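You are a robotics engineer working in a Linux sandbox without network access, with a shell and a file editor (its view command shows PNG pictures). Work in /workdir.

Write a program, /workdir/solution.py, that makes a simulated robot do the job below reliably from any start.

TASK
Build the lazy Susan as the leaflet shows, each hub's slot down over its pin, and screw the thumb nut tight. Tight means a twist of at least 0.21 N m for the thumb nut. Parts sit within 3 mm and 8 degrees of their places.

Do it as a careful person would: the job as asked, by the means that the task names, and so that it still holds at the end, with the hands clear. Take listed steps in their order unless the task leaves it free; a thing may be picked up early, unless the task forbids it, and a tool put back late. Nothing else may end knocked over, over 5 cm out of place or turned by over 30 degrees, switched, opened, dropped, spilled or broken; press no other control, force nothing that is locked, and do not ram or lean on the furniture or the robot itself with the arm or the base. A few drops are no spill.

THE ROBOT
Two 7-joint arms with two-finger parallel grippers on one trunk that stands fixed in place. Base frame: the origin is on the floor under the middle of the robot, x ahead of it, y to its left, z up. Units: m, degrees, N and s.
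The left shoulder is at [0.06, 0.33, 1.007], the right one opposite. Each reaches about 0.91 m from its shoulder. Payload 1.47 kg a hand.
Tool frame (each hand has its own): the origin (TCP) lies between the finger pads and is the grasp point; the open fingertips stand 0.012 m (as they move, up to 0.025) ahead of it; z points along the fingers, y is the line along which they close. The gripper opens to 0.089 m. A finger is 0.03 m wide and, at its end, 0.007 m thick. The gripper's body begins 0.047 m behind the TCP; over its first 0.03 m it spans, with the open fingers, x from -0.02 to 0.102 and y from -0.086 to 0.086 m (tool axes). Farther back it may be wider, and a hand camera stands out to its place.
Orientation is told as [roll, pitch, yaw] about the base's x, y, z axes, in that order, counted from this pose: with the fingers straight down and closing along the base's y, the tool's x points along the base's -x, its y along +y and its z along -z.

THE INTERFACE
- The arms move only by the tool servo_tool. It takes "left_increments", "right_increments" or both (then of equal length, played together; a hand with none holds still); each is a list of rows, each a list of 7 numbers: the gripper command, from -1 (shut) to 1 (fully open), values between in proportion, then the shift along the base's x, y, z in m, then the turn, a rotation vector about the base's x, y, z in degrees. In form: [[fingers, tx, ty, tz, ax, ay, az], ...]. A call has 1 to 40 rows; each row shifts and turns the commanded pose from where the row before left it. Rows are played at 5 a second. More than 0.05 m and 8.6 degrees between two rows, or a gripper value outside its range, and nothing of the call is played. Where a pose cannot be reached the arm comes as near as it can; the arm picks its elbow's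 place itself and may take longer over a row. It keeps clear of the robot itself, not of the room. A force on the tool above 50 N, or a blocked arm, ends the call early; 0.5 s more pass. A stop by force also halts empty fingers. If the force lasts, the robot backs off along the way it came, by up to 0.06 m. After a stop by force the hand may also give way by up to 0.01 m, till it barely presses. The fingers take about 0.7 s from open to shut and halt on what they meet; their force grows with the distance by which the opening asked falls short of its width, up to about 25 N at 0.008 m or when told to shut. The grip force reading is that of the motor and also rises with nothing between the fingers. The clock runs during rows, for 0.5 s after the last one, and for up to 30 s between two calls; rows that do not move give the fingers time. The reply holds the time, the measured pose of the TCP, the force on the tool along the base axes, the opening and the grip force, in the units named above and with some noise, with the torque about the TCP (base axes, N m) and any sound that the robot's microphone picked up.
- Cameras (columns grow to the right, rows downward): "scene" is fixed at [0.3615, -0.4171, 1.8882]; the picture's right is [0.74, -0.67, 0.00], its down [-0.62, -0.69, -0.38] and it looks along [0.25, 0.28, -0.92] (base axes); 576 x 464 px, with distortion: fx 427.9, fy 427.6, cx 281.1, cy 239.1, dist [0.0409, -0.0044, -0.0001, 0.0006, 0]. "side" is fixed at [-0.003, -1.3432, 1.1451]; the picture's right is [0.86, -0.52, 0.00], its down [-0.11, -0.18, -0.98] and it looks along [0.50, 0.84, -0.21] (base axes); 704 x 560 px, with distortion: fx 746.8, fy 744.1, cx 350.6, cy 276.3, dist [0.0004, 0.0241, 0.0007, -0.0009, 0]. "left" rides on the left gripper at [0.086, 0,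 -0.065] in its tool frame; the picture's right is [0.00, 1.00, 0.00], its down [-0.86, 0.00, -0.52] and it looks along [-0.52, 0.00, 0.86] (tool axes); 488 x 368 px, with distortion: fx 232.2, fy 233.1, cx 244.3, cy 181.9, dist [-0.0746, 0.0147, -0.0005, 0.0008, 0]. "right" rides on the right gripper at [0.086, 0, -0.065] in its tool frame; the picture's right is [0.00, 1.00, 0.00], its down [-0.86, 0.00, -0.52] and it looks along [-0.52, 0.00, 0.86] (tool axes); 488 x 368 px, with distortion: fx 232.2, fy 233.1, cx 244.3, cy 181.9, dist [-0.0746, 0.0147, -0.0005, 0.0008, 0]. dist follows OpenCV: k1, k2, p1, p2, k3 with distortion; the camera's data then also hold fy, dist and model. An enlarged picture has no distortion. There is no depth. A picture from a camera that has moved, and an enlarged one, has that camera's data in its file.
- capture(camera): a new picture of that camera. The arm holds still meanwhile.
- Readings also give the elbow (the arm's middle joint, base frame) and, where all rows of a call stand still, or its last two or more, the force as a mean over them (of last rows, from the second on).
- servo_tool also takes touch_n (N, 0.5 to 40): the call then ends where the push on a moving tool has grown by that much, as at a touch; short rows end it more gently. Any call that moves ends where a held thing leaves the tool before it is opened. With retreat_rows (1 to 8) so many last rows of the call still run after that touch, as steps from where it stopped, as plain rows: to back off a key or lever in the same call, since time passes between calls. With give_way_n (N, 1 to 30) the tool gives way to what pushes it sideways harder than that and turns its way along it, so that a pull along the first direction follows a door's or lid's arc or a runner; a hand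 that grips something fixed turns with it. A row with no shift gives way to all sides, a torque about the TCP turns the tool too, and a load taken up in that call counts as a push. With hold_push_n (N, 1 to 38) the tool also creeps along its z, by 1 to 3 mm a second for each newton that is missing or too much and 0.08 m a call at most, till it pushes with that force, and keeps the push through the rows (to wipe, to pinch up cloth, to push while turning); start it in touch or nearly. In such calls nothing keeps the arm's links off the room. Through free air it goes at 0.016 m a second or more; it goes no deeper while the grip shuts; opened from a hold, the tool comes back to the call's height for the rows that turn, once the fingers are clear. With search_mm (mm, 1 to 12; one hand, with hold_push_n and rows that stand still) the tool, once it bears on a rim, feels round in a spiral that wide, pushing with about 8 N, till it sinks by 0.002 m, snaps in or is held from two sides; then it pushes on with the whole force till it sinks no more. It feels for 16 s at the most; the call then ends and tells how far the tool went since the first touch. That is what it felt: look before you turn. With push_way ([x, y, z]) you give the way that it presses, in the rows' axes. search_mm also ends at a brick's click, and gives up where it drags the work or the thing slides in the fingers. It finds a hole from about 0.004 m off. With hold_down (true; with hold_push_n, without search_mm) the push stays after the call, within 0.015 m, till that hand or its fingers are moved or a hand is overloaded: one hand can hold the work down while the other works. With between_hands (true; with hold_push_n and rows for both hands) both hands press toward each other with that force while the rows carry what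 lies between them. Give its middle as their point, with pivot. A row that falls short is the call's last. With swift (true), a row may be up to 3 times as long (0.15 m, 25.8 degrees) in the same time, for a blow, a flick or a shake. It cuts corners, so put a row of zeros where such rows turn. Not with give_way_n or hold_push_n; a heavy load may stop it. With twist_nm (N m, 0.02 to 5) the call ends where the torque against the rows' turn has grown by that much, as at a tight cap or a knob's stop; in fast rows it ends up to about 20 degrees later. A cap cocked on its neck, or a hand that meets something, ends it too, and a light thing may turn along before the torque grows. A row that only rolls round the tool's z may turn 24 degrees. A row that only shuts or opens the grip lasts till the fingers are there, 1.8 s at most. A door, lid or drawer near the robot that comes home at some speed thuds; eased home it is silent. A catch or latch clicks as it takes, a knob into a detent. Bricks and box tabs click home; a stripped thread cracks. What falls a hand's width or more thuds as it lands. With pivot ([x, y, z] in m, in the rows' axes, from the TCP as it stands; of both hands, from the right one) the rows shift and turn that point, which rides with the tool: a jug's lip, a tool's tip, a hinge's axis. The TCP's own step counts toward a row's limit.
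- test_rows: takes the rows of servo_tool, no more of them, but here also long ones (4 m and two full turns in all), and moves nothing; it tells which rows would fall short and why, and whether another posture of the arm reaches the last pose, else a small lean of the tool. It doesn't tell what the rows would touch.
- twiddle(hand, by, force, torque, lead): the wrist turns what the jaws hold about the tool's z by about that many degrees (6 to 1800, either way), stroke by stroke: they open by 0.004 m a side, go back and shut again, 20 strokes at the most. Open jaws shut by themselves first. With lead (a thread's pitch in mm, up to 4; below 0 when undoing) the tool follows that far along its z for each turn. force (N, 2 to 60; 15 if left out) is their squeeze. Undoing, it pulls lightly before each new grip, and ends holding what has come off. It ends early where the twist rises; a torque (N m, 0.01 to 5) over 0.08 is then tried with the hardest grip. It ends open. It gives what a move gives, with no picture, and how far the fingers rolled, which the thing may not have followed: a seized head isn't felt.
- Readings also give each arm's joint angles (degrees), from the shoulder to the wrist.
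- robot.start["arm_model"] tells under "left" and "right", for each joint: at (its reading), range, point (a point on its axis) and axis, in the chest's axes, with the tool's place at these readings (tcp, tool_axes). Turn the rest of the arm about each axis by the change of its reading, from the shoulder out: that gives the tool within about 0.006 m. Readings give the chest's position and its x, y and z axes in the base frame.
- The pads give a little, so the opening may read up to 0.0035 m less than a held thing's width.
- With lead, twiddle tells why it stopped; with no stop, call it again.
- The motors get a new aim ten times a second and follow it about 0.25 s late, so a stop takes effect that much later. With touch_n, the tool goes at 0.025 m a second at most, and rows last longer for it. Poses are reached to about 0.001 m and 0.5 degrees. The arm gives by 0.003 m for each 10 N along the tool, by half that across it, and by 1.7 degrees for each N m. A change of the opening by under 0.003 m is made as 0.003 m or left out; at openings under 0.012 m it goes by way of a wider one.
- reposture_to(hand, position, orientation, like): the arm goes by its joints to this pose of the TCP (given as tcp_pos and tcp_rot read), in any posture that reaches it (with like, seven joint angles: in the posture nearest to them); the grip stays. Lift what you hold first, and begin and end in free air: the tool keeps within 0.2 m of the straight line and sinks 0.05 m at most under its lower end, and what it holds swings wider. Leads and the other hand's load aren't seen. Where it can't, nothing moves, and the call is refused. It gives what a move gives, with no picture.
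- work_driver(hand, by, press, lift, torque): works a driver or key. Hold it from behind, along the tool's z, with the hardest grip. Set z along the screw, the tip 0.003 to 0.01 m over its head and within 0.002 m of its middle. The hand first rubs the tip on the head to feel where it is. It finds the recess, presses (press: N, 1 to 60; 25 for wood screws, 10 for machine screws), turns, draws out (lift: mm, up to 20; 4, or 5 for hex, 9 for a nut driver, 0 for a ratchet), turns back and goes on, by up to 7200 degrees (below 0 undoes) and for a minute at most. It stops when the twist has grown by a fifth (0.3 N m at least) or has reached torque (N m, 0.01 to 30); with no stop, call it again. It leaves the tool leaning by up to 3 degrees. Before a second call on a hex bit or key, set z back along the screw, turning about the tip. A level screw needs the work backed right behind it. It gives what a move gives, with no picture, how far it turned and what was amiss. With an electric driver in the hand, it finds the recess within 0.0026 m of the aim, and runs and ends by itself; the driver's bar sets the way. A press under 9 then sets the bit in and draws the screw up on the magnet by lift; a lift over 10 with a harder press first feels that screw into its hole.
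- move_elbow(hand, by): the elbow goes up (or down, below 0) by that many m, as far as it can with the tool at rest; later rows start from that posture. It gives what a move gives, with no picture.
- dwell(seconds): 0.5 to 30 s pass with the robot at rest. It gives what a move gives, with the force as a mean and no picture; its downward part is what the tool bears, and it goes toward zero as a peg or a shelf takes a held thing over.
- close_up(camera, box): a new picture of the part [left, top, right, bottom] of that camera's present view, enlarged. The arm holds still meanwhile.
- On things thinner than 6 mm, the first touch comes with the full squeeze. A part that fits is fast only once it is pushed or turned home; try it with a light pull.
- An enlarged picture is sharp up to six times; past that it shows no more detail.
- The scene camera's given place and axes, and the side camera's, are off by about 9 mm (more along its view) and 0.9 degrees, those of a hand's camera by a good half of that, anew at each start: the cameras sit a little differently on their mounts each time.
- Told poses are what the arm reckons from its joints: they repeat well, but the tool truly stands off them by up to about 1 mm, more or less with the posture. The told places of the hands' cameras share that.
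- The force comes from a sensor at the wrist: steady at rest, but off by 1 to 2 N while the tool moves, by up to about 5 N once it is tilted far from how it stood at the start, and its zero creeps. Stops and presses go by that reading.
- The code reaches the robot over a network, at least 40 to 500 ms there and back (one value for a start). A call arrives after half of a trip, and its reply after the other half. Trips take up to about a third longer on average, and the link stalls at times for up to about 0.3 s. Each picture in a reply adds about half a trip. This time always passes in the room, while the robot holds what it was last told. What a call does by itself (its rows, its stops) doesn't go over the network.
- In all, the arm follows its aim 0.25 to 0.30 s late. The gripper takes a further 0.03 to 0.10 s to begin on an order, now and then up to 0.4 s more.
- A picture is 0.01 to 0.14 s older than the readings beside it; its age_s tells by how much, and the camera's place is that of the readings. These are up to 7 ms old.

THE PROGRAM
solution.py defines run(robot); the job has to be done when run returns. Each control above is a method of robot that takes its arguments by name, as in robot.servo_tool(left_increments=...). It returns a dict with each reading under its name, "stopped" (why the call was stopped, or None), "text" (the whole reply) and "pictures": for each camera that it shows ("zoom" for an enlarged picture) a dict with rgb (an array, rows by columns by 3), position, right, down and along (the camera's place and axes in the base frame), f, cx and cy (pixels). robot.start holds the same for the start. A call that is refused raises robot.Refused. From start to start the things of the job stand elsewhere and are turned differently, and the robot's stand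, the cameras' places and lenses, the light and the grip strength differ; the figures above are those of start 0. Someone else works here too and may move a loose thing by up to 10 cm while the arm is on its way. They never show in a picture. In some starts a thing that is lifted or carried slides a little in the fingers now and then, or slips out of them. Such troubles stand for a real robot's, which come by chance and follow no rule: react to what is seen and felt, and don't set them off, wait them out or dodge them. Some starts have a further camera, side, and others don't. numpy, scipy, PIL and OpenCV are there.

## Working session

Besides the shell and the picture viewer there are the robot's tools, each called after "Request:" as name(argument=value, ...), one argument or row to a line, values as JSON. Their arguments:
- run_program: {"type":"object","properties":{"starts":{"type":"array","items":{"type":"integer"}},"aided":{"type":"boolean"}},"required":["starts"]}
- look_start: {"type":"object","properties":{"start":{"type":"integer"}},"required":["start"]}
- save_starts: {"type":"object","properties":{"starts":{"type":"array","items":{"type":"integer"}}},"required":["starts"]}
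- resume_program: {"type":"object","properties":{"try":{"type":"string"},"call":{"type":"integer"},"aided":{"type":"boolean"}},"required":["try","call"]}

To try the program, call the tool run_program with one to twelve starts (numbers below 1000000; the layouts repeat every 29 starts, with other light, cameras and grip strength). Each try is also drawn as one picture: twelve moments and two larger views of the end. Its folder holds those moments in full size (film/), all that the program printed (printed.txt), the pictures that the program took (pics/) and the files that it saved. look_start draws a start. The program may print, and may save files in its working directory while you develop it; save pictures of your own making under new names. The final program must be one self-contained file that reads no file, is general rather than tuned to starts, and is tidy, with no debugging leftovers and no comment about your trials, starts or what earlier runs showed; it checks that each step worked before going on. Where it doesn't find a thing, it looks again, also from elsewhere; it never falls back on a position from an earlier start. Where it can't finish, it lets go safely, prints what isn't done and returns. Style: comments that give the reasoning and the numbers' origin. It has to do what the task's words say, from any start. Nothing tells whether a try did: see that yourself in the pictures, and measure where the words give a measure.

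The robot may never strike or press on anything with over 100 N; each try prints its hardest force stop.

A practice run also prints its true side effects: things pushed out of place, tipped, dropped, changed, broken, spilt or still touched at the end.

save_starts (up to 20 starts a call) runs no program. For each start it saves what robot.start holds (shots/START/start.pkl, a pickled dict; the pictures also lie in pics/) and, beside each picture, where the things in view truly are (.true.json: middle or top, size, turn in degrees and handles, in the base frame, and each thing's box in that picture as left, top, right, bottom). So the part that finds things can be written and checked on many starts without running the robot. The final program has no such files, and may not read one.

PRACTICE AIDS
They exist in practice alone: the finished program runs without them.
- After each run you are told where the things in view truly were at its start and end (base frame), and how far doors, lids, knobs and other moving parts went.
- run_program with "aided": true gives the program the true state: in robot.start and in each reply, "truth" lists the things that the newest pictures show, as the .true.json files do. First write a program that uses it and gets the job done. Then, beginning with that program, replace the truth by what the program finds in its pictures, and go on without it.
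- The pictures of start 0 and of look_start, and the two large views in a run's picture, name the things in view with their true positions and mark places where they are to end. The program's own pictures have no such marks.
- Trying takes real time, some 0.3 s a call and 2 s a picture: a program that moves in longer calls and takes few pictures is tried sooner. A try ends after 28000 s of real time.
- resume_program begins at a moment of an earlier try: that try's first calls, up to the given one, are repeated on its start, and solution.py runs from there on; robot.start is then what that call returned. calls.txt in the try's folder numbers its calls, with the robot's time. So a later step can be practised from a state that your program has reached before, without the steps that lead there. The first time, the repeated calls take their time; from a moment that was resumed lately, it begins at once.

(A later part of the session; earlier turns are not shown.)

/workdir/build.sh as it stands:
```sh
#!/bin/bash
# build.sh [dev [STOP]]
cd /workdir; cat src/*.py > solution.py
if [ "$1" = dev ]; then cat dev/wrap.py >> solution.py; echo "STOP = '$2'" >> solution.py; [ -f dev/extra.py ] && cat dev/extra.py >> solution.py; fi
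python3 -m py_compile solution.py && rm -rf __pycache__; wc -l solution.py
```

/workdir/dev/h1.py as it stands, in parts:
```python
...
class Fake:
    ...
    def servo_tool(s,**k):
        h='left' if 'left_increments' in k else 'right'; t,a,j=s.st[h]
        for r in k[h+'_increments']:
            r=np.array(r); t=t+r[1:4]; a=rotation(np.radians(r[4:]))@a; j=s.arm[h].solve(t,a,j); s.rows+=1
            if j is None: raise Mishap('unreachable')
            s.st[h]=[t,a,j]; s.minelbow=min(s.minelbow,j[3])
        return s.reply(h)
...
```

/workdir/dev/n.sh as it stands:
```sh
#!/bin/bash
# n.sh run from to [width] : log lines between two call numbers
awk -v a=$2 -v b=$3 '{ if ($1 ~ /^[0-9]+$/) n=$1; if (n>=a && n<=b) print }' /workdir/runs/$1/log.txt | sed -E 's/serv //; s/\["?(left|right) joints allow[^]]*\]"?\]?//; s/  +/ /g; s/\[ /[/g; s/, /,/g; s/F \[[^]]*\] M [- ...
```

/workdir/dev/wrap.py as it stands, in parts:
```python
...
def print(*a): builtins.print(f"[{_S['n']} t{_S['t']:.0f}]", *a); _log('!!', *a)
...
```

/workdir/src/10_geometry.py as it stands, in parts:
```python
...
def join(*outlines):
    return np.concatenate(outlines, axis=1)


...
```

Request:
resume_program(
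  try="055_start105",
  call=46,
  aided=true,
)

```text
start 105: the program ran to its end; ended at 1450 s after 551 calls; force stops 0; side effects: none; picture: runs/059_start105/film.png
truly, at the start (base frame, m): carousel base middle [0.782, -0.096, 0.761], turned -81.0 degrees; carousel pole middle [0.564, -0.07, 0.759], turned 0.0 degrees; shelf pin middle [0.716, 0.077, 0.757], turned -99.0 degrees; shelf hub middle [0.588, 0.128, 0.751], turned -91.0 degrees; bearing ring middle [0.585, 0.213, 0.744], turned -81.0 degrees; carousel shelf middle [0.77, 0.243, 0.755], turned -89.0 degrees; shelf collar middle [0.566, 0.276, 0.747], turned -90.0 degrees; shelf pin middle [0.641, -0.312, 0.757], turned -81.0 degrees; shelf hub middle [0.57, -0.31, 0.751], turned -110.0 degrees; bearing ring middle [0.573, -0.396, 0.744], turned -91.0 degrees; carousel shelf middle [0.849, -0.436, 0.755], turned -95.0 degrees; shelf collar middle [0.67, -0.397, 0.747], turned -113.0 degrees; pivot plate middle [0.586, 0.338, 0.746], turned -94.0 degrees; thumb nut middle [0.584, -0.54, 0.747], turned -115.0 degrees; pole rest middle [0.565, -0.069, 0.749], turned -90.0 degrees; pin rest middle [0.641, -0.311, 0.748], turned -81.0 degrees
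truly, at the end (base frame, m): carousel base middle [0.749, -0.137, 0.761], turned -81.0 degrees; carousel pole middle [0.749, -0.136, 0.892], turned 97.0 degrees; carousel shelf middle [0.748, -0.137, 0.956], turned -113.0 degrees; shelf collar middle [0.748, -0.137, 0.978], turned -143.0 degrees; shelf pin middle [0.749, -0.137, 0.801], turned -84.0 degrees; shelf hub middle [0.749, -0.137, 0.807], turned -84.0 degrees; bearing ring middle [0.749, -0.136, 0.822], turned -56.0 degrees; carousel shelf middle [0.749, -0.137, 0.841], turned -74.0 degrees; shelf collar middle [0.749, -0.137, 0.863], turned -93.0 degrees; pivot plate middle [0.748, -0.136, 1.013], turned -139.0 degrees; thumb nut middle [0.749, -0.137, 1.026], turned -79.0 degrees; pin rest middle [0.641, -0.311, 0.748], turned -81.0 degrees; pin rest middle [0.716, 0.078, 0.748], turned -99.0 degrees; pole rest middle [0.566, -0.069, 0.749], turned -89.0 degrees
[138 t444] fit the lower ring: the ring slipped out of the fingers
[139 t445] fit the lower ring: the right arm was stopped: stopped in row 1 (right hand): the held thing left the tool; the commanded pose is now the measured one
[548 t1441] The thumb nut took 0.29 N m.
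calls 551 time 1450 cpu 107
```

```bash
cd /workdir; mv dev/extra.py dev/extra.basemoved; ./build.sh dev ""
```

```text
2150 solution.py
```

Request:
run_program(
  starts=[120,121,122,123,124,125,126,127,128,129],
)

```text
start 120: the program ran to its end; ended at 1267 s after 517 calls; force stops 0; side effects: none; picture: runs/060_start120/film.png
truly, at the start (base frame, m): carousel base middle [0.74, -0.125, 0.761], turned -90.0 degrees; carousel pole middle [0.559, -0.077, 0.759], turned -2.0 degrees; shelf pin middle [0.756, 0.053, 0.757], turned -92.0 degrees; shelf hub middle [0.582, 0.131, 0.751], turned -95.0 degrees; bearing ring middle [0.593, 0.196, 0.744], turned -88.0 degrees; carousel shelf middle [0.764, 0.243, 0.755], turned -91.0 degrees; shelf collar middle [0.559, 0.315, 0.747], turned -77.0 degrees; shelf pin middle [0.673, -0.306, 0.757], turned -102.0 degrees; shelf hub middle [0.565, -0.324, 0.751], turned -115.0 degrees; bearing ring middle [0.605, -0.412, 0.744], turned -68.0 degrees; carousel shelf middle [0.876, -0.402, 0.755], turned -99.0 degrees; shelf collar middle [0.678, -0.498, 0.747], turned -114.0 degrees; pivot plate middle [0.567, 0.388, 0.746], turned -106.0 degrees; thumb nut middle [0.677, -0.578, 0.747], turned -103.0 degrees; pole rest middle [0.56, -0.077, 0.749], turned -92.0 degrees; pin rest middle [0.673, -0.306, 0.748], turned -102.0 degrees
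truly, at the end (base frame, m): carousel base middle [0.74, -0.125, 0.761], turned -90.0 degrees; carousel pole middle [0.74, -0.125, 0.892], turned 87.0 degrees; shelf pin middle [0.741, -0.125, 0.801], turned -94.0 degrees; shelf hub middle [0.741, -0.125, 0.922], turned -95.0 degrees; bearing ring middle [0.74, -0.125, 0.937], turned -110.0 degrees; carousel shelf middle [0.74, -0.125, 0.956], turned -119.0 degrees; shelf collar middle [0.74, -0.125, 0.978], turned -113.0 degrees; shelf pin middle [0.742, -0.125, 0.916], turned -95.0 degrees; shelf hub middle [0.74, -0.125, 0.807], turned -94.0 degrees; bearing ring middle [0.74, -0.125, 0.822], turned -46.0 degrees; carousel shelf middle [0.741, -0.125, 0.841], turned -81.0 degrees; shelf collar middle [0.74, -0.126, 0.863], turned -87.0 degrees; pivot plate middle [0.74, -0.124, 1.013], turned -153.0 degrees; thumb nut middle [0.74, -0.125, 1.026], turned -66.0 degrees; pin rest middle [0.673, -0.306, 0.748], turned -102.0 degrees; pin rest middle [0.756, 0.054, 0.748], turned -92.0 degrees
[514 t1255] The thumb nut took 0.35 N m.
[514 t1255] The lazy Susan is built.
calls 517 time 1267 cpu 107

start 121: the program ran to its end; ended at 1061 s after 508 calls; force stops 0; side effects: none; picture: runs/060_start121/film.png
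truly, at the start (base frame, m): carousel base middle [0.734, -0.117, 0.761], turned -92.0 degrees; carousel pole middle [0.563, -0.062, 0.759], turned -9.0 degrees; shelf pin middle [0.703, 0.038, 0.757], turned -112.0 degrees; shelf hub middle [0.551, 0.134, 0.751], turned -96.0 degrees; bearing ring middle [0.552, 0.214, 0.744], turned -89.0 degrees; carousel shelf middle [0.755, 0.225, 0.755], turned -90.0 degrees; shelf collar middle [0.591, 0.305, 0.747], turned -101.0 degrees; shelf pin middle [0.75, -0.291, 0.757], turned -93.0 degrees; shelf hub middle [0.647, -0.387, 0.751], turned -102.0 degrees; bearing ring middle [0.659, -0.285, 0.744], turned -53.0 degrees; carousel shelf middle [0.846, -0.465, 0.755], turned -91.0 degrees; shelf collar middle [0.621, -0.468, 0.747], turned -75.0 degrees; pivot plate middle [0.557, 0.383, 0.746], turned -91.0 degrees; thumb nut middle [0.641, -0.543, 0.747], turned -90.0 degrees; pole rest middle [0.564, -0.061, 0.749], turned -99.0 degrees; pin rest middle [0.703, 0.038, 0.748], turned -112.0 degrees
truly, at the end (base frame, m): carousel base middle [0.734, -0.117, 0.761], turned -92.0 degrees; carousel pole middle [0.734, -0.117, 0.892], turned 86.0 degrees; shelf pin middle [0.734, -0.116, 0.801], turned -94.0 degrees; shelf hub middle [0.735, -0.117, 0.922], turned -97.0 degrees; bearing ring middle [0.734, -0.117, 0.937], turned -113.0 degrees; carousel shelf middle [0.735, -0.117, 0.841], turned -119.0 degrees; shelf collar middle [0.734, -0.117, 0.978], turned -140.0 degrees; shelf pin middle [0.735, -0.117, 0.916], turned -96.0 degrees; shelf hub middle [0.735, -0.116, 0.807], turned -94.0 degrees; bearing ring middle [0.735, -0.117, 0.822], turned -41.0 degrees; carousel shelf middle [0.734, -0.117, 0.956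], turned -62.0 degrees; shelf collar middle [0.735, -0.117, 0.863], turned -46.0 degrees; pivot plate middle [0.734, -0.116, 1.013], turned -134.0 degrees; thumb nut middle [0.734, -0.117, 1.026], turned -52.0 degrees; pin rest middle [0.749, -0.29, 0.748], turned -94.0 degrees; pin rest middle [0.703, 0.037, 0.748], turned -112.0 degrees
[507 t1057] The thumb nut took 0.29 N m.
[507 t1057] The lazy Susan is built.
calls 508 time 1060 cpu 110

start 122: the program ran to its end; ended at 1053 s after 518 calls; force stops 0; side effects: none; picture: runs/060_start122/film.png
truly, at the start (base frame, m): carousel base middle [0.735, -0.097, 0.761], turned -99.0 degrees; carousel pole middle [0.554, -0.12, 0.759], turned 2.0 degrees; shelf pin middle [0.643, 0.061, 0.757], turned -85.0 degrees; shelf hub middle [0.548, 0.135, 0.751], turned -91.0 degrees; bearing ring middle [0.589, 0.208, 0.744], turned -86.0 degrees; carousel shelf middle [0.755, 0.225, 0.755], turned -90.0 degrees; shelf collar middle [0.584, 0.263, 0.747], turned -92.0 degrees; shelf pin middle [0.73, -0.273, 0.757], turned -60.0 degrees; shelf hub middle [0.595, -0.326, 0.751], turned -97.0 degrees; bearing ring middle [0.637, -0.448, 0.744], turned -89.0 degrees; carousel shelf middle [0.811, -0.444, 0.755], turned -90.0 degrees; shelf collar middle [0.574, -0.458, 0.747], turned -76.0 degrees; pivot plate middle [0.573, 0.393, 0.746], turned -93.0 degrees; thumb nut middle [0.55, -0.529, 0.747], turned -82.0 degrees; pole rest middle [0.554, -0.119, 0.749], turned -88.0 degrees; pin rest middle [0.643, 0.061, 0.748], turned -85.0 degrees
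truly, at the end (base frame, m): carousel base middle [0.735, -0.097, 0.761], turned -99.0 degrees; carousel pole middle [0.735, -0.097, 0.892], turned 78.0 degrees; shelf pin middle [0.735, -0.097, 0.916], turned -102.0 degrees; shelf hub middle [0.735, -0.097, 0.922], turned -102.0 degrees; bearing ring middle [0.735, -0.097, 0.822], turned -83.0 degrees; carousel shelf middle [0.736, -0.097, 0.841], turned -117.0 degrees; shelf collar middle [0.736, -0.097, 0.863], turned -118.0 degrees; shelf pin middle [0.736, -0.097, 0.801], turned -102.0 degrees; shelf hub middle [0.735, -0.097, 0.807], turned -102.0 degrees; bearing ring middle [0.735, -0.097, 0.937], turned -59.0 degrees; carousel shelf middle [0.735, -0.097, 0.956], turned -63.0 degrees; shelf collar middle [0.735, -0.097, 0.978], turned -45.0 degrees; pivot plate middle [0.736, -0.096, 1.013], turned -131.0 degrees; thumb nut middle [0.735, -0.097, 1.026], turned -38.0 degrees; pin rest middle [0.729, -0.273, 0.748], turned -60.0 degrees; pin rest middle [0.643, 0.061, 0.748], turned -85.0 degrees
[516 t1045] The thumb nut took 0.34 N m.
[516 t1045] The lazy Susan is built.
calls 518 time 1053 cpu 109

start 123: the program ran to its end; ended at 1199 s after 542 calls; force stops 0; side effects: none; picture: runs/060_start123/film.png
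truly, at the start (base frame, m): carousel base middle [0.737, -0.105, 0.761], turned -92.0 degrees; carousel pole middle [0.558, -0.1, 0.759], turned 5.0 degrees; shelf pin middle [0.703, 0.054, 0.757], turned -76.0 degrees; shelf hub middle [0.569, 0.124, 0.751], turned -102.0 degrees; bearing ring middle [0.56, 0.191, 0.744], turned -76.0 degrees; carousel shelf middle [0.755, 0.225, 0.755], turned -90.0 degrees; shelf collar middle [0.582, 0.265, 0.747], turned -96.0 degrees; shelf pin middle [0.674, -0.264, 0.757], turned -82.0 degrees; shelf hub middle [0.57, -0.314, 0.751], turned -103.0 degrees; bearing ring middle [0.595, -0.383, 0.744], turned -70.0 degrees; carousel shelf middle [0.784, -0.453, 0.755], turned -81.0 degrees; shelf collar middle [0.542, -0.489, 0.747], turned -88.0 degrees; pivot plate middle [0.574, 0.392, 0.746], turned -112.0 degrees; thumb nut middle [0.581, -0.59, 0.747], turned -67.0 degrees; pole rest middle [0.559, -0.099, 0.749], turned -85.0 degrees; pin rest middle [0.703, 0.054, 0.748], turned -76.0 degrees
truly, at the end (base frame, m): carousel base middle [0.737, -0.105, 0.761], turned -92.0 degrees; carousel pole middle [0.737, -0.105, 0.892], turned 86.0 degrees; shelf pin middle [0.738, -0.105, 0.801], turned -95.0 degrees; shelf hub middle [0.737, -0.105, 0.922], turned -96.0 degrees; bearing ring middle [0.737, -0.105, 0.937], turned -95.0 degrees; carousel shelf middle [0.737, -0.105, 0.841], turned -117.0 degrees; shelf collar middle [0.737, -0.105, 0.863], turned -125.0 degrees; shelf pin middle [0.737, -0.105, 0.916], turned -95.0 degrees; shelf hub middle [0.737, -0.105, 0.807], turned -94.0 degrees; bearing ring middle [0.736, -0.105, 0.822], turned -49.0 degrees; carousel shelf middle [0.736, -0.104, 0.956], turned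 -55.0 degrees; shelf collar middle [0.736, -0.104, 0.978], turned -55.0 degrees; pivot plate middle [0.736, -0.104, 1.013], turned -154.0 degrees; thumb nut middle [0.737, -0.105, 1.026], turned -24.0 degrees; pin rest middle [0.673, -0.263, 0.748], turned -82.0 degrees; pin rest middle [0.703, 0.054, 0.748], turned -76.0 degrees
[74 t172] fit the lower pin: the pin slipped out of the fingers
[125 t270] fit the lower hub: the hub is not where it was seen
[132 t284] fit the lower hub: the hub is not where it was seen
[539 t1188] The thumb nut took 0.35 N m.
[539 t1188] The lazy Susan is built.
calls 542 time 1199 cpu 139

start 124: the program ran to its end; ended at 1227 s after 557 calls; force stops 0; side effects: none; picture: runs/060_start124/film.png
truly, at the start (base frame, m): carousel base middle [0.736, -0.095, 0.761], turned -94.0 degrees; carousel pole middle [0.547, -0.082, 0.759], turned 3.0 degrees; shelf pin middle [0.677, 0.075, 0.757], turned -81.0 degrees; shelf hub middle [0.563, 0.116, 0.751], turned -91.0 degrees; bearing ring middle [0.59, 0.182, 0.744], turned -95.0 degrees; carousel shelf middle [0.772, 0.251, 0.755], turned -85.0 degrees; shelf collar middle [0.546, 0.262, 0.747], turned -94.0 degrees; shelf pin middle [0.669, -0.267, 0.757], turned -85.0 degrees; shelf hub middle [0.56, -0.27, 0.751], turned -103.0 degrees; bearing ring middle [0.596, -0.394, 0.744], turned -76.0 degrees; carousel shelf middle [0.803, -0.437, 0.755], turned -95.0 degrees; shelf collar middle [0.552, -0.488, 0.747], turned -66.0 degrees; pivot plate middle [0.575, 0.38, 0.746], turned -82.0 degrees; thumb nut middle [0.563, -0.553, 0.747], turned -94.0 degrees; pole rest middle [0.548, -0.082, 0.749], turned -87.0 degrees; pin rest middle [0.669, -0.266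, 0.748], turned -85.0 degrees
truly, at the end (base frame, m): carousel base middle [0.736, -0.095, 0.761], turned -94.0 degrees; carousel pole middle [0.736, -0.095, 0.892], turned 84.0 degrees; shelf pin middle [0.737, -0.095, 0.801], turned -96.0 degrees; shelf hub middle [0.737, -0.095, 0.922], turned -95.0 degrees; bearing ring middle [0.735, -0.095, 0.822], turned -110.0 degrees; carousel shelf middle [0.736, -0.095, 0.841], turned -111.0 degrees; shelf collar middle [0.736, -0.095, 0.863], turned -113.0 degrees; shelf pin middle [0.737, -0.095, 0.916], turned -96.0 degrees; shelf hub middle [0.736, -0.095, 0.807], turned -96.0 degrees; bearing ring middle [0.737, -0.095, 0.937], turned -65.0 degrees; carousel shelf middle [0.735, -0.095, 0.956], turned -66.0 degrees; shelf collar middle [0.735, -0.094, 0.978], turned -30.0 degrees; pivot plate middle [0.735, -0.094, 1.013], turned -126.0 degrees; thumb nut middle [0.736, -0.095, 1.026], turned -50.0 degrees; pin rest middle [0.669, -0.269, 0.748], turned -85.0 degrees; pin rest middle [0.677, 0.076, 0.748], turned -81.0 degrees
[159 t343] fit the lower shelf: the shelf slipped out of the fingers
[175 t380] fit the lower shelf: the shelf slipped out of the fingers
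[302 t637] fit the upper ring: the ring slipped out of the fingers
[554 t1216] The thumb nut took 0.40 N m.
[554 t1216] The lazy Susan is built.
calls 557 time 1227 cpu 130

start 125: the program ran to its end; ended at 1142 s after 520 calls; force stops 0; side effects: none; picture: runs/060_start125/film.png
truly, at the start (base frame, m): carousel base middle [0.749, -0.108, 0.761], turned -89.0 degrees; carousel pole middle [0.571, -0.113, 0.759], turned -4.0 degrees; shelf pin middle [0.641, 0.059, 0.757], turned -95.0 degrees; shelf hub middle [0.551, 0.065, 0.751], turned -89.0 degrees; bearing ring middle [0.558, 0.172, 0.744], turned -99.0 degrees; carousel shelf middle [0.755, 0.225, 0.755], turned -90.0 degrees; shelf collar middle [0.557, 0.278, 0.747], turned -59.0 degrees; shelf pin middle [0.728, -0.257, 0.757], turned -80.0 degrees; shelf hub middle [0.599, -0.337, 0.751], turned -76.0 degrees; bearing ring middle [0.554, -0.411, 0.744], turned -88.0 degrees; carousel shelf middle [0.833, -0.453, 0.755], turned -79.0 degrees; shelf collar middle [0.631, -0.479, 0.747], turned -71.0 degrees; pivot plate middle [0.678, 0.402, 0.746], turned -102.0 degrees; thumb nut middle [0.635, -0.608, 0.747], turned -80.0 degrees; pin rest middle [0.728, -0.257, 0.748], turned -80.0 degrees; pole rest middle [0.571, -0.112, 0.749], turned -94.0 degrees
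truly, at the end (base frame, m): carousel base middle [0.75, -0.108, 0.761], turned -89.0 degrees; carousel pole middle [0.749, -0.108, 0.892], turned 89.0 degrees; shelf pin middle [0.75, -0.108, 0.916], turned -92.0 degrees; shelf hub middle [0.75, -0.108, 0.807], turned -92.0 degrees; bearing ring middle [0.75, -0.108, 0.822], turned -116.0 degrees; carousel shelf middle [0.75, -0.108, 0.841], turned -115.0 degrees; shelf collar middle [0.749, -0.108, 0.978], turned -84.0 degrees; shelf pin middle [0.75, -0.108, 0.801], turned -92.0 degrees; shelf hub middle [0.75, -0.108, 0.922], turned -93.0 degrees; bearing ring middle [0.75, -0.108, 0.937], turned -61.0 degrees; carousel shelf middle [0.749, -0.108, 0.956], turned -54.0 degrees; shelf collar middle [0.749, -0.109, 0.863], turned -42.0 degrees; pivot plate middle [0.749, -0.107, 1.013], turned -151.0 degrees; thumb nut middle [0.75, -0.108, 1.026], turned -35.0 degrees; pin rest middle [0.728, -0.257, 0.748], turned -80.0 degrees; pin rest middle [0.641, 0.059, 0.748], turned -95.0 degrees
[519 t1138] The thumb nut took 0.30 N m.
[519 t1138] The lazy Susan is built.
calls 520 time 1142 cpu 108

start 126: the program ran to its end; ended at 1129 s after 573 calls; force stops 0; side effects: none; picture: runs/060_start126/film.png
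truly, at the start (base frame, m): carousel base middle [0.737, -0.098, 0.761], turned -92.0 degrees; carousel pole middle [0.568, -0.143, 0.759], turned 5.0 degrees; shelf pin middle [0.668, 0.062, 0.757], turned -91.0 degrees; shelf hub middle [0.58, 0.11, 0.751], turned -79.0 degrees; bearing ring middle [0.584, 0.175, 0.744], turned -99.0 degrees; carousel shelf middle [0.755, 0.225, 0.755], turned -90.0 degrees; shelf collar middle [0.571, 0.322, 0.747], turned -73.0 degrees; shelf pin middle [0.646, -0.302, 0.757], turned -54.0 degrees; shelf hub middle [0.664, -0.378, 0.751], turned -95.0 degrees; bearing ring middle [0.671, -0.487, 0.744], turned -83.0 degrees; carousel shelf middle [0.846, -0.443, 0.755], turned -89.0 degrees; shelf collar middle [0.661, -0.55, 0.747], turned -118.0 degrees; pivot plate middle [0.652, 0.411, 0.746], turned -96.0 degrees; thumb nut middle [0.569, -0.529, 0.747], turned -120.0 degrees; pole rest middle [0.569, -0.142, 0.749], turned -85.0 degrees; pin rest middle [0.646, -0.302, 0.748], turned -54.0 degrees
truly, at the end (base frame, m): carousel base middle [0.737, -0.098, 0.761], turned -92.0 degrees; carousel pole middle [0.737, -0.097, 0.892], turned 86.0 degrees; shelf pin middle [0.737, -0.098, 0.801], turned -96.0 degrees; shelf hub middle [0.737, -0.097, 0.807], turned -96.0 degrees; bearing ring middle [0.737, -0.098, 0.822], turned -117.0 degrees; carousel shelf middle [0.737, -0.098, 0.841], turned -116.0 degrees; shelf collar middle [0.737, -0.098, 0.863], turned -107.0 degrees; shelf pin middle [0.738, -0.097, 0.916], turned -95.0 degrees; shelf hub middle [0.738, -0.098, 0.922], turned -95.0 degrees; bearing ring middle [0.736, -0.098, 0.937], turned -52.0 degrees; carousel shelf middle [0.736, -0.097, 0.956],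 turned -63.0 degrees; shelf collar middle [0.736, -0.097, 0.978], turned -82.0 degrees; pivot plate middle [0.736, -0.097, 1.013], turned -135.0 degrees; thumb nut middle [0.737, -0.098, 1.026], turned -75.0 degrees; pin rest middle [0.646, -0.302, 0.748], turned -54.0 degrees; pin rest middle [0.668, 0.062, 0.748], turned -91.0 degrees
[365 t669] fit the pivot plate: the plate is not where it was seen
[367 t671] fit the pivot plate: the plate is not where it was seen
[572 t1125] The thumb nut took 0.30 N m.
[572 t1125] The lazy Susan is built.
calls 573 time 1129 cpu 132

start 127: the program ran to its end; ended at 1769 s after 854 calls; force stops 0; side effects: none; picture: runs/060_start127/film.png
truly, at the start (base frame, m): carousel base middle [0.802, -0.084, 0.761], turned -84.0 degrees; carousel pole middle [0.574, -0.121, 0.759], turned 7.0 degrees; shelf pin middle [0.736, 0.078, 0.757], turned -61.0 degrees; shelf hub middle [0.562, 0.084, 0.751], turned -109.0 degrees; bearing ring middle [0.591, 0.207, 0.744], turned -75.0 degrees; carousel shelf middle [0.772, 0.258, 0.755], turned -92.0 degrees; shelf collar middle [0.559, 0.143, 0.747], turned -90.0 degrees; shelf pin middle [0.666, -0.284, 0.757], turned -109.0 degrees; shelf hub middle [0.655, -0.366, 0.751], turned -87.0 degrees; bearing ring middle [0.558, -0.312, 0.744], turned -99.0 degrees; carousel shelf middle [0.866, -0.373, 0.755], turned -100.0 degrees; shelf collar middle [0.557, -0.474, 0.747], turned -61.0 degrees; pivot plate middle [0.578, 0.389, 0.746], turned -79.0 degrees; thumb nut middle [0.555, -0.578, 0.747], turned -58.0 degrees; pole rest middle [0.574, -0.121, 0.749], turned -83.0 degrees; pin rest middle [0.666, -0.284, 0.748], turned -109.0 degrees
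truly, at the end (base frame, m): carousel base middle [0.802, -0.084, 0.761], turned -84.0 degrees; carousel pole middle [0.802, -0.084, 0.892], turned 96.0 degrees; shelf pin middle [0.803, -0.084, 0.801], turned -84.0 degrees; shelf hub middle [0.802, -0.084, 0.807], turned -84.0 degrees; bearing ring middle [0.802, -0.084, 0.937], turned -100.0 degrees; carousel shelf middle [0.802, -0.084, 0.956], turned -115.0 degrees; shelf collar middle [0.802, -0.084, 0.863], turned -99.0 degrees; shelf pin middle [0.802, -0.084, 0.916], turned -85.0 degrees; shelf hub middle [0.802, -0.084, 0.922], turned -85.0 degrees; bearing ring middle [0.802, -0.084, 0.822], turned -83.0 degrees; carousel shelf middle [0.803, -0.084, 0.841], turned -78.0 degrees; shelf collar middle [0.802, -0.084, 0.978], turned -26.0 degrees; pivot plate middle [0.803, -0.084, 1.013], turned -114.0 degrees; thumb nut middle [0.802, -0.084, 1.034], turned -68.0 degrees; pin rest middle [0.666, -0.285, 0.748], turned -109.0 degrees; pin rest middle [0.735, 0.076, 0.748], turned -61.0 degrees
[407 t763] screw the thumb nut tight: the fingers did not shut on the nut
[457 t869] screw the thumb nut tight: no nut is to be seen
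[503 t973] screw the thumb nut tight: no nut is to be seen
[559 t1099] screw the thumb nut tight: no nut is to be seen
[610 t1217] screw the thumb nut tight: no nut is to be seen
[649 t1296] screw the thumb nut tight: no nut is to be seen
[702 t1413] screw the thumb nut tight: no nut is to be seen
[747 t1517] screw the thumb nut tight: no nut is to be seen
[803 t1642] screw the thumb nut tight: no nut is to be seen
[853 t1765] screw the thumb nut tight: no nut is to be seen
[853 t1765] Stopped: ten attempts failed. Not done: screw the thumb nut tight.
calls 854 time 1769 cpu 353

start 128: the program ran to its end; ended at 1234 s after 512 calls; force stops 0; side effects: none; picture: runs/060_start128/film.png
truly, at the start (base frame, m): carousel base middle [0.72, -0.076, 0.761], turned -90.0 degrees; carousel pole middle [0.573, -0.131, 0.759], turned -1.0 degrees; shelf pin middle [0.711, 0.067, 0.757], turned -94.0 degrees; shelf hub middle [0.596, 0.137, 0.751], turned -84.0 degrees; bearing ring middle [0.579, 0.211, 0.744], turned -86.0 degrees; carousel shelf middle [0.766, 0.242, 0.755], turned -89.0 degrees; shelf collar middle [0.59, 0.278, 0.747], turned -115.0 degrees; shelf pin middle [0.635, -0.232, 0.757], turned -78.0 degrees; shelf hub middle [0.664, -0.333, 0.751], turned -91.0 degrees; bearing ring middle [0.584, -0.383, 0.744], turned -103.0 degrees; carousel shelf middle [0.876, -0.391, 0.755], turned -67.0 degrees; shelf collar middle [0.615, -0.469, 0.747], turned -81.0 degrees; pivot plate middle [0.573, 0.366, 0.746], turned -85.0 degrees; thumb nut middle [0.575, -0.528, 0.747], turned -71.0 degrees; pole rest middle [0.574, -0.131, 0.749], turned -91.0 degrees; pin rest middle [0.635, -0.231, 0.748], turned -78.0 degrees
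truly, at the end (base frame, m): carousel base middle [0.72, -0.076, 0.761], turned -90.0 degrees; carousel pole middle [0.72, -0.075, 0.892], turned 87.0 degrees; shelf pin middle [0.719, -0.075, 0.801], turned -93.0 degrees; shelf hub middle [0.721, -0.076, 0.807], turned -93.0 degrees; bearing ring middle [0.72, -0.075, 0.822], turned -107.0 degrees; carousel shelf middle [0.72, -0.075, 0.841], turned -116.0 degrees; shelf collar middle [0.72, -0.075, 0.863], turned -145.0 degrees; shelf pin middle [0.721, -0.076, 0.916], turned -94.0 degrees; shelf hub middle [0.721, -0.076, 0.922], turned -94.0 degrees; bearing ring middle [0.72, -0.076, 0.937], turned -80.0 degrees; carousel shelf middle [0.719, -0.075, 0.956], turned -44.0 degrees; shelf collar middle [0.719, -0.075, 0.978], turned -50.0 degrees; pivot plate middle [0.719, -0.075, 1.013], turned -123.0 degrees; thumb nut middle [0.72, -0.075, 1.026], turned -31.0 degrees; pin rest middle [0.635, -0.231, 0.748], turned -79.0 degrees; pin rest middle [0.711, 0.067, 0.748], turned -94.0 degrees
[509 t1222] The thumb nut took 0.38 N m.
[509 t1222] The lazy Susan is built.
calls 512 time 1234 cpu 105

start 129: the program ran to its end; ended at 1060 s after 544 calls; force stops 0; side effects: none; picture: runs/060_start129/film.png
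truly, at the start (base frame, m): carousel base middle [0.736, -0.083, 0.761], turned -94.0 degrees; carousel pole middle [0.557, -0.118, 0.759], turned 5.0 degrees; shelf pin middle [0.644, 0.066, 0.757], turned -93.0 degrees; shelf hub middle [0.564, 0.065, 0.751], turned -91.0 degrees; bearing ring middle [0.56, 0.166, 0.744], turned -114.0 degrees; carousel shelf middle [0.755, 0.225, 0.755], turned -90.0 degrees; shelf collar middle [0.567, 0.303, 0.747], turned -85.0 degrees; shelf pin middle [0.684, -0.258, 0.757], turned -86.0 degrees; shelf hub middle [0.573, -0.321, 0.751], turned -85.0 degrees; bearing ring middle [0.556, -0.395, 0.744], turned -88.0 degrees; carousel shelf middle [0.787, -0.474, 0.755], turned -116.0 degrees; shelf collar middle [0.559, -0.467, 0.747], turned -119.0 degrees; pivot plate middle [0.665, 0.407, 0.746], turned -103.0 degrees; thumb nut middle [0.577, -0.526, 0.747], turned -76.0 degrees; pin rest middle [0.644, 0.067, 0.748], turned -93.0 degrees; pole rest middle [0.558, -0.117, 0.749], turned -85.0 degrees
truly, at the end (base frame, m): carousel base middle [0.736, -0.083, 0.761], turned -94.0 degrees; carousel pole middle [0.736, -0.083, 0.892], turned 84.0 degrees; shelf pin middle [0.735, -0.082, 0.801], turned -97.0 degrees; shelf hub middle [0.736, -0.083, 0.807], turned -97.0 degrees; bearing ring middle [0.736, -0.082, 0.822], turned -130.0 degrees; carousel shelf middle [0.736, -0.083, 0.841], turned -116.0 degrees; shelf collar middle [0.736, -0.083, 0.863], turned -116.0 degrees; shelf pin middle [0.736, -0.083, 0.916], turned -96.0 degrees; shelf hub middle [0.737, -0.083, 0.922], turned -97.0 degrees; bearing ring middle [0.735, -0.083, 0.937], turned -61.0 degrees; carousel shelf middle [0.735, -0.082, 0.956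], turned -86.0 degrees; shelf collar middle [0.735, -0.082, 0.978], turned -86.0 degrees; pivot plate middle [0.736, -0.082, 1.013], turned -142.0 degrees; thumb nut middle [0.736, -0.083, 1.026], turned -37.0 degrees; pin rest middle [0.683, -0.258, 0.748], turned -86.0 degrees; pin rest middle [0.644, 0.066, 0.748], turned -93.0 degrees
[331 t599] fit the upper collar: the collar slipped out of the fingers
[543 t1056] The thumb nut took 0.37 N m.
[543 t1056] The lazy Susan is built.
calls 544 time 1060 cpu 115
```

```bash
cd /workdir; dev/n.sh 060_start127 376 420 170; ls runs/060_start127/pics | awk -F_ '$1>=385 && $1<=425' | grep png | tr '\n' ' '
```

```text
376 t698 r 4 [0.5448 -0.5727 0.8019] az-26 o 0.0472 [-2 42 -27 143 -6 -63 20] 
 ~ locate_lying V377 nut -> ([0.5558 -0.5784 0.74 ] 0.838)
378 t700 r 3 [0.5442 -0.5717 0.7892] az-26 o 0.0472 [-3 45 -26 142 -6 -64 21] 
379 t702 r 8 [0.5447 -0.5733 0.7686] az-27 o 0.0472 [-4 50 -25 140 -4 -66 21] touch 
380 t703 r 3 [0.5447 -0.5732 0.7686] az-27 o 0.032 [-4 50 -25 140 -4 -66 21] 
381 t705 r 6 [0.5444 -0.5727 0.8139] az-27 o 0.032 [-1 40 -29 144 -7 -61 21] 
382 t710 r 16 [0.7256 -0.111 1.0712] az18 o 0.032 [19 16 -2 112 -6 -7 6] 
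383 t712 r 6 [0.7429 -0.1414 1.0724] az44 o 0.032 [-48 43 72 103 -16 10 -30] 
 ~ locate_held V384 nut -> ([0.7519 -0.1327 1.0413] R[-0.1 0.5 70.3] 0.827)
 ~ locate_pole_top V385 -> ([0.8041 -0.0849 1.0076] 0.902)
386 t715 r 4 [0.7948 -0.0935 1.07 ] az44 o 0.032 [-29 47 61 86 -17 13 -28] 
387 t716 r 3 [0.7945 -0.0936 1.0643] az44 o 0.032 [-29 48 61 86 -17 12 -28] 
388 t719 r 15 [0.7943 -0.0935 1.0558] az44 o 0.032 [-29 48 60 87 -17 11 -28] touch ['stop 10 (right hand): the force on the tool changed by as much as was asked; the comm
389 t727 r 36 [0.7912 -0.0834 1.0551] az-7 o 0.032 [59 41 -52 88 -9 10 46] 
390 t728 r 3 [0.7913 -0.0834 1.0561] az-7 o 0.048 [59 41 -51 88 -9 10 46] 
391 t730 r 4 [0.7317 -0.0774 1.0854] az-6 o 0.048 [76 34 -64 100 -14 11 50] 
392 t734 r 14 [0.5497 -0.4392 0.8902] az-12 o 0.048 [49 39 -72 155 -25 -60 45] 
393 t736 repo r 0 [0.5497 -0.4395 0.8901] az-13 o 0.048 [-7 15 -6 157 -1 -52 2] 
394 t739 r 12 [0.7306 -0.1659 1.0523] az45 o 0.044 [-14 40 11 93 -72 -52 42] 
395 t741 r 4 [0.7707 -0.1222 1.0516] az48 o 0.044 [-9 51 12 72 -81 -47 54] 
396 t743 r 7 [0.7979 -0.0921 1.0521] az48 o 0.044 [-4 60 10 53 -88 -44 67] 
397 t744 r 4 [0.7978 -0.0921 1.0522] az48 o 0.044 [-4 60 10 53 -88 -44 67] 
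398 t746 r 3 [0.7977 -0.0921 1.0522] az48 o 0.0316 [-4 60 10 53 -88 -44 67] 
399 t749 r 12 [0.7942 -0.0832 1.0511] az-12 o 0.0316 [48 62 -30 52 106 -37 -70] 
400 t751 r 3 [0.7942 -0.0832 1.0512] az-12 o 0.0436 [49 62 -30 52 106 -36 -69] 
401 t754 r 11 [0.7979 -0.0916 1.0589] az48 o 0.0432 [-6 59 15 53 -92 -42 67] 
402 t756 r 3 [0.7977 -0.0912 1.0602] az48 o 0.0 [-6 59 15 53 -91 -42 67] 
403 t758 r 3 [0.798 -0.0914 1.0604] az48 o 0.0472 [-6 59 15 53 -91 -42 66] 
404 t760 r 4 [0.7576 -0.1365 1.0817] az48 o 0.0472 [-14 46 17 75 -86 -46 57] 
405 t761 r 2 [0.7577 -0.1364 1.0817] az48 o 0.0472 [-14 46 17 75 -86 -46 57] 
406 t762 move r 0 [0.7577 -0.1364 1.0817] az48 o 0.0472 [-14 46 17 75 -86 -46 57] ['right hand out of reach,approached as far as the arm can: row 1']
407 t763 r 3 [0.7577 -0.1367 1.0908] az48 o 0.0472 [-14 46 17 74 -86 -46 58] 
!! screw the thumb nut tight: the fingers did not shut on the nut
408 t766 r 9 [0.7193 -0.0821 1.0956] az-2 o 0.0 [83 36 -70 104 18 7 20] 
 ~ map 409 
410 t771 r 14 [0.5504 -0.4392 0.8902] az-13 o 0.0 [39 26 -57 156 -16 -55 27] 
411 t773 repo r 0 [0.5503 -0.4392 0.8901] az-13 o 0.0 [-8 15 -5 157 0 -52 2] 
412 t777 r 12 [0.6548 -0.0929 1.0299] az-0 o 0.0 [33 22 9 102 92 -37 -72] 
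413 t778 r 4 [0.7155 -0.0968 0.9999] az-3 o 0.0 [30 34 8 87 94 -36 -77] 
 ~ map 414 
415 t781 r 4 [0.6552 -0.0933 1.0307] az-1 o 0.0 [32 22 9 101 94 -37 -74] 
416 t784 r 12 [0.5498 -0.4402 0.8889] az-12 o 0.0 [-7 15 -7 157 -2 -52 3] 
417 t788 r 11 [0.6832 -0.1367 1.0304] az-5 o 0.0 [33 24 3 98 96 -36 -75] 
 ~ map 418 
419 t791 r 5 [0.6608 -0.2254 1.0452] az10 o 0.0 [-5 3 17 134 8 -17 -8] 
420 t794 r 10 [0.5499 -0.4393 0.8898] az-12 o 0.0 [-25 15 13 157 2 -52 -4] 
401_left.png 402_zoom.png 404_zoom.png 411_zoom.png 412_zoom.png 423_right.png 424_zoom.png 
```

View /workdir/runs/060_start127/film.png

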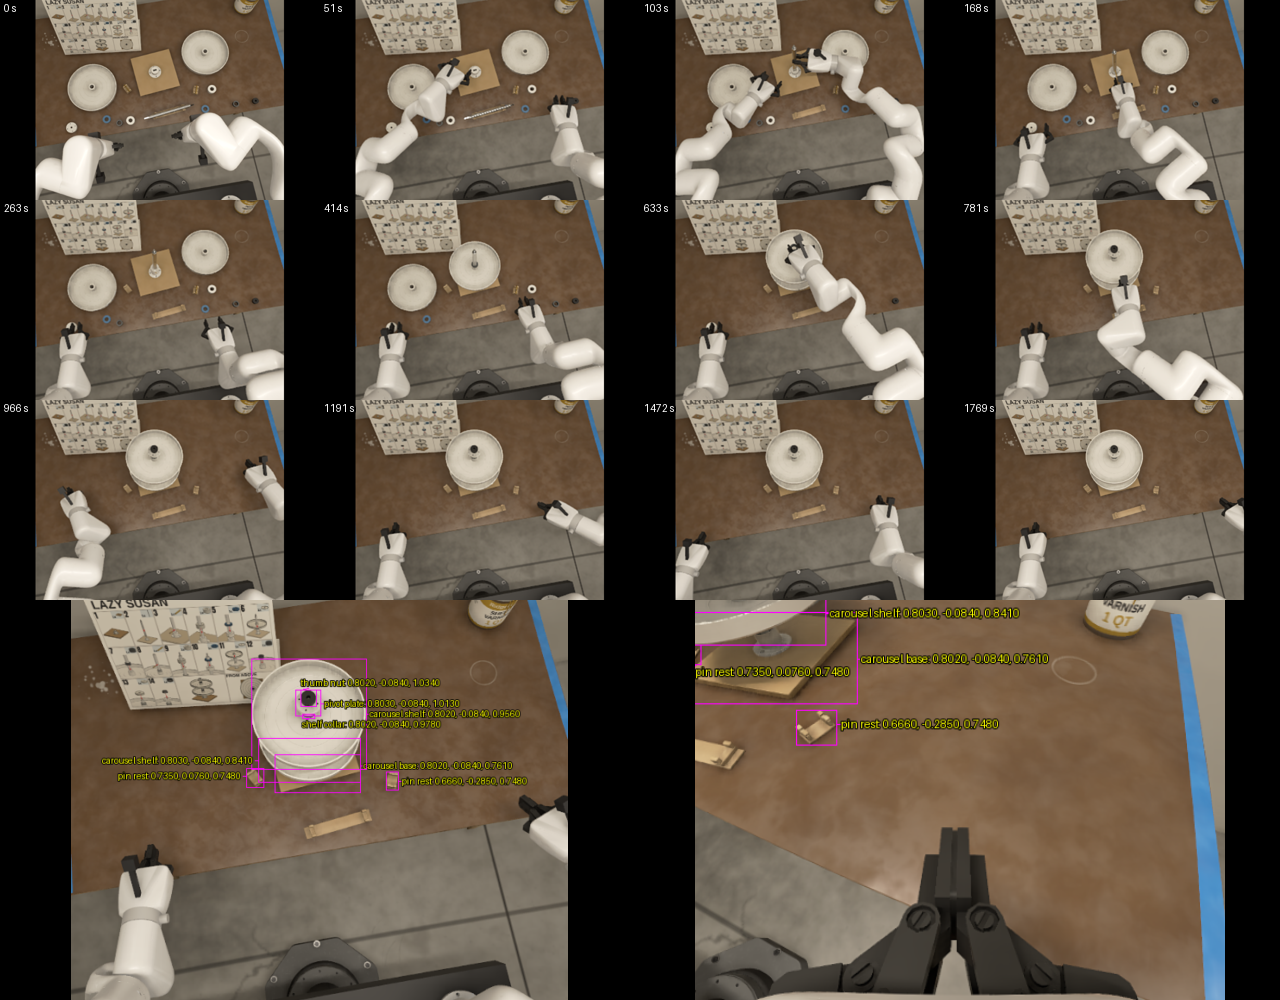

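```bash
cd /workdir; grep -E "^(39[4-9]|40[0-7]) " runs/060_start127/log.txt | cut -c1-330; for r in 060_start120 060_start121 060_start125 045_start98 059_start105; do echo $r; [ -d runs/$r ] && awk '/== screw/{f=1} f' runs/$r/log.txt | grep -E " serv r (1[0-9]|2[0-9]) " | sed -n '3,9p' | cut -c1-170; done
```

```text
394 t739 serv r 12 [ 0.7306 -0.1659  1.0523] az45 F [-1.0, 0.2, -0.4] M -0.15 o 0.044 [-14  40  11  93 -72 -52  42]  
395 t741 serv r 4 [ 0.7707 -0.1222  1.0516] az48 F [-0.6, 0.1, -0.2] M -0.08 o 0.044 [ -9  51  12  72 -81 -47  54]  
396 t743 serv r 7 [ 0.7979 -0.0921  1.0521] az48 F [-0.7, 0.0, -0.2] M -0.09 o 0.044 [ -4  60  10  53 -88 -44  67]  
397 t744 serv r 4 [ 0.7978 -0.0921  1.0522] az48 F [-0.7, 0.1, -0.3] M -0.1 o 0.044 [ -4  60  10  53 -88 -44  67]  
398 t746 serv r 3 [ 0.7977 -0.0921  1.0522] az48 F [-0.9, 0.1, -0.1] M -0.09 o 0.0316 [ -4  60  10  53 -88 -44  67]  
399 t749 serv r 12 [ 0.7942 -0.0832  1.0511] az-12 F [-1.7, -0.1, -0.5] M -0.04 o 0.0316 [ 48  62 -30  52 106 -37 -70]  
400 t751 serv r 3 [ 0.7942 -0.0832  1.0512] az-12 F [-1.7, 0.4, -0.4] M -0.01 o 0.0436 [ 49  62 -30  52 106 -36 -69]  
401 t754 serv r 11 [ 0.7979 -0.0916  1.0589] az48 F [1.3, 0.9, 8.2] M -0.16 o 0.0432 [ -6  59  15  53 -92 -42  67]  
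402 t756 serv r 3 [ 0.7977 -0.0912  1.0602] az48 F [-0.2, 0.9, 9.2] M -0.12 o 0.0 [ -6  59  15  53 -91 -42  67]  
403 t758 serv r 3 [ 0.798  -0.0914  1.0604] az48 F [-0.7, 0.2, -0.2] M -0.11 o 0.0472 [ -6  59  15  53 -91 -42  66]  
404 t760 serv r 4 [ 0.7576 -0.1365  1.0817] az48 F [-0.9, 0.1, -0.3] M -0.11 o 0.0472 [-14  46  17  75 -86 -46  57]  
405 t761 serv r 2 [ 0.7577 -0.1364  1.0817] az48 F [-0.7, 0.1, -0.2] M -0.1 o 0.0472 [-14  46  17  75 -86 -46  57]  
406 t762 move r 0 [ 0.7577 -0.1364  1.0817] az48 F [-0.9, 0.0, -0.4] M -0.12 o 0.0472 [-14  46  17  75 -86 -46  57]  ['right hand out of reach, approached as far as the arm can: row 1']
407 t763 serv r 3 [ 0.7577 -0.1367  1.0908] az48 F [-0.9, 0.3, -0.4] M -0.14 o 0.0472 [-14  46  17  74 -86 -46  58]  
060_start120
401 t924 serv r 11 [ 0.5499 -0.4399  0.8902] az-13 F [0.4, 0.3, 0.5] M -0.03 o 0.0473 [ 55  63 -83 152 -32 -70  70]  
403 t931 serv r 12 [ 0.6883 -0.2218  1.0501] az58 F [0.8, 1.0, 1.0] M 0.08 o 0.0444 [-18  44   5  82 -88 -68  54]  
408 t943 serv r 16 [ 0.7311 -0.1207  1.0524] az-28 F [0.3, 0.2, 4.5] M 0.01 o 0.0316 [ 42  58  -6  54  93 -63 -69]  
410 t949 serv r 15 [ 0.7351 -0.1332  1.0509] az62 F [0.9, 1.0, 0.8] M 0.1 o 0.0435 [ -8  58   6  54 -94 -63  69]  
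412 t956 serv r 16 [ 0.7308 -0.1209  1.0516] az-28 F [0.4, 0.3, 4.6] M -0.01 o 0.0316 [ 41  58  -5  54  93 -64 -70]  
414 t962 serv r 15 [ 0.7346 -0.1331  1.051 ] az62 F [0.7, 1.1, 1.1] M 0.08 o 0.0435 [ -8  58   5  55 -92 -64  68]  
416 t968 serv r 16 [ 0.7305 -0.121   1.052 ] az-28 F [0.4, 0.3, 4.5] M -0.03 o 0.0316 [ 42  58  -6  55  93 -63 -68]  
060_start121
388 t758 serv r 11 [ 0.5497 -0.4402  0.8905] az-13 F [-1.1, -0.1, 0.3] M 0.04 o 0.0474 [ 55  69 -85 151 -33 -73  76]  
390 t764 serv r 12 [ 0.6837 -0.213   1.0503] az58 F [-2.2, -0.9, -1.2] M -0.19 o 0.0444 [-17  44   6  84 -88 -68  53]  
395 t775 serv r 16 [ 0.726  -0.1123  1.0505] az-28 F [-1.6, -0.9, 3.6] M 0.15 o 0.0311 [ 42  58  -6  56  93 -64 -69]  
397 t780 serv r 15 [ 0.7292 -0.1247  1.0503] az62 F [-1.9, -0.8, -1.4] M -0.17 o 0.0433 [ -8  57   7  58 -93 -63  67]  
399 t786 serv r 16 [ 0.7255 -0.1115  1.05  ] az-27 F [-1.8, -1.3, 1.7] M 0.16 o 0.0311 [ 42  57  -6  58  92 -63 -67]  
401 t791 serv r 15 [ 0.7297 -0.1247  1.0495] az62 F [-2.4, -0.6, -1.8] M -0.26 o 0.0429 [ -7  57   5  57 -92 -64  67]  
403 t797 serv r 16 [ 0.7258 -0.1127  1.0495] az-27 F [-1.4, -0.5, 3.8] M 0.12 o 0.0307 [ 42  57  -6  57  93 -63 -68]  
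060_start125
391 t780 serv r 10 [ 0.55   -0.4401  0.8898] az-13 F [0.0, -0.2, -0.6] M 0.03 o 0.0475 [  80   26  -89  144  160   27 -137]  
393 t788 serv r 11 [ 0.692  -0.201   1.0517] az54 F [-0.3, 0.1, -0.2] M -0.05 o 0.0436 [-16  40   6  89 -83 -63  50]  
398 t800 serv r 15 [ 0.7414 -0.1055  1.0495] az-22 F [-0.5, -0.9, -2.9] M 0.09 o 0.0317 [ 45  55 -12  62  92 -56 -64]  
400 t806 serv r 13 [ 0.7452 -0.1174  1.0517] az58 F [0.0, -0.1, -0.2] M 0.0 o 0.0436 [ -7  55   7  62 -89 -58  64]  
402 t812 serv r 15 [ 0.7414 -0.1051  1.0496] az-22 F [-0.4, -0.9, -2.9] M 0.06 o 0.0308 [ 45  55 -12  62  93 -56 -65]  
404 t818 serv r 13 [ 0.7448 -0.1178  1.0517] az58 F [-0.1, -0.1, -0.1] M 0.0 o 0.0429 [ -7  55   6  62 -89 -58  65]  
406 t825 serv r 15 [ 0.7418 -0.1056  1.0497] az-22 F [-0.7, -0.9, -2.1] M 0.1 o 0.0317 [ 45  55 -12  61  93 -56 -65]  
045_start98
059_start105
419 t1081 serv r 10 [ 0.5499 -0.4406  0.8896] az-12 F [-0.1, -0.4, 0.1] M 0.08 o 0.0476 [ 54  66 -84 151 -33 -71  73]  
421 t1088 serv r 11 [ 0.6875 -0.2277  1.0506] az52 F [0.2, -0.3, -0.3] M 0.03 o 0.0437 [-18  39   6  92 -83 -64  48]  
426 t1100 serv r 15 [ 0.7418 -0.1324  1.0493] az-24 F [-0.3, -0.9, -0.4] M 0.08 o 0.0313 [ 43  53 -10  66  90 -56 -62]  
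428 t1106 serv r 14 [ 0.7439 -0.1443  1.0507] az56 F [0.1, -0.1, -0.1] M 0.01 o 0.0432 [ -9  52   6  67 -87 -58  61]  
430 t1112 serv r 15 [ 0.7407 -0.1329  1.0495] az-24 F [-0.3, -0.8, 0.2] M -0.05 o 0.0315 [ 42  52 -10  67  89 -57 -61]  
432 t1118 serv r 13 [ 0.7448 -0.1446  1.051 ] az56 F [0.1, -0.3, 0.0] M 0.03 o 0.0437 [ -9  53   6  66 -87 -58  62]  
434 t1123 serv r 15 [ 0.741  -0.1332  1.0499] az-25 F [-0.4, -0.9, 0.0] M 0.05 o 0.0308 [ 43  53 -11  66  90 -56 -62]  
```

```bash
cd /workdir; sed -n 396,404p runs/060_start127/calls.txt; cp solution.py /tmp/keep_dev.py; cat > solution.py <<'E'
import numpy as np
def show(r):
    print('|'.join(l for l in r['text'].split('\n') if not l.startswith(('left_','chest'))))
    for t in r.get('truth',[]):
        if t['name'] in ('thumb nut','carousel pole','pivot plate'): print(t['name'],t['centre'],t['yaw'],t['tilt'])
def run(robot):
    show(robot.start)
    show(robot.capture(camera='right'))
    show(robot.dwell(seconds=2))
    show(robot.servo_tool(right_increments=[[0.2,0,0,0,0,0,0]]*5))
    show(robot.capture(camera='right'))
    show(robot.servo_tool(right_increments=[[0.2,0,0,0.002,0,0,0]]+[[0.2,0,0,0,0,0,0]]*3))
    show(robot.servo_tool(right_increments=[[0.2,0,0,-0.002,0,0,0]]+[[0.2,0,0,0,0,0,0]]*3))
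E
```

```text
396 742.8 s servo_tool
397 744.4 s servo_tool
398 745.9 s servo_tool
399 749.1 s servo_tool
400 750.6 s servo_tool
401 753.7 s servo_tool
402 755.6 s servo_tool
403 758.1 s servo_tool
404 759.5 s servo_tool
```

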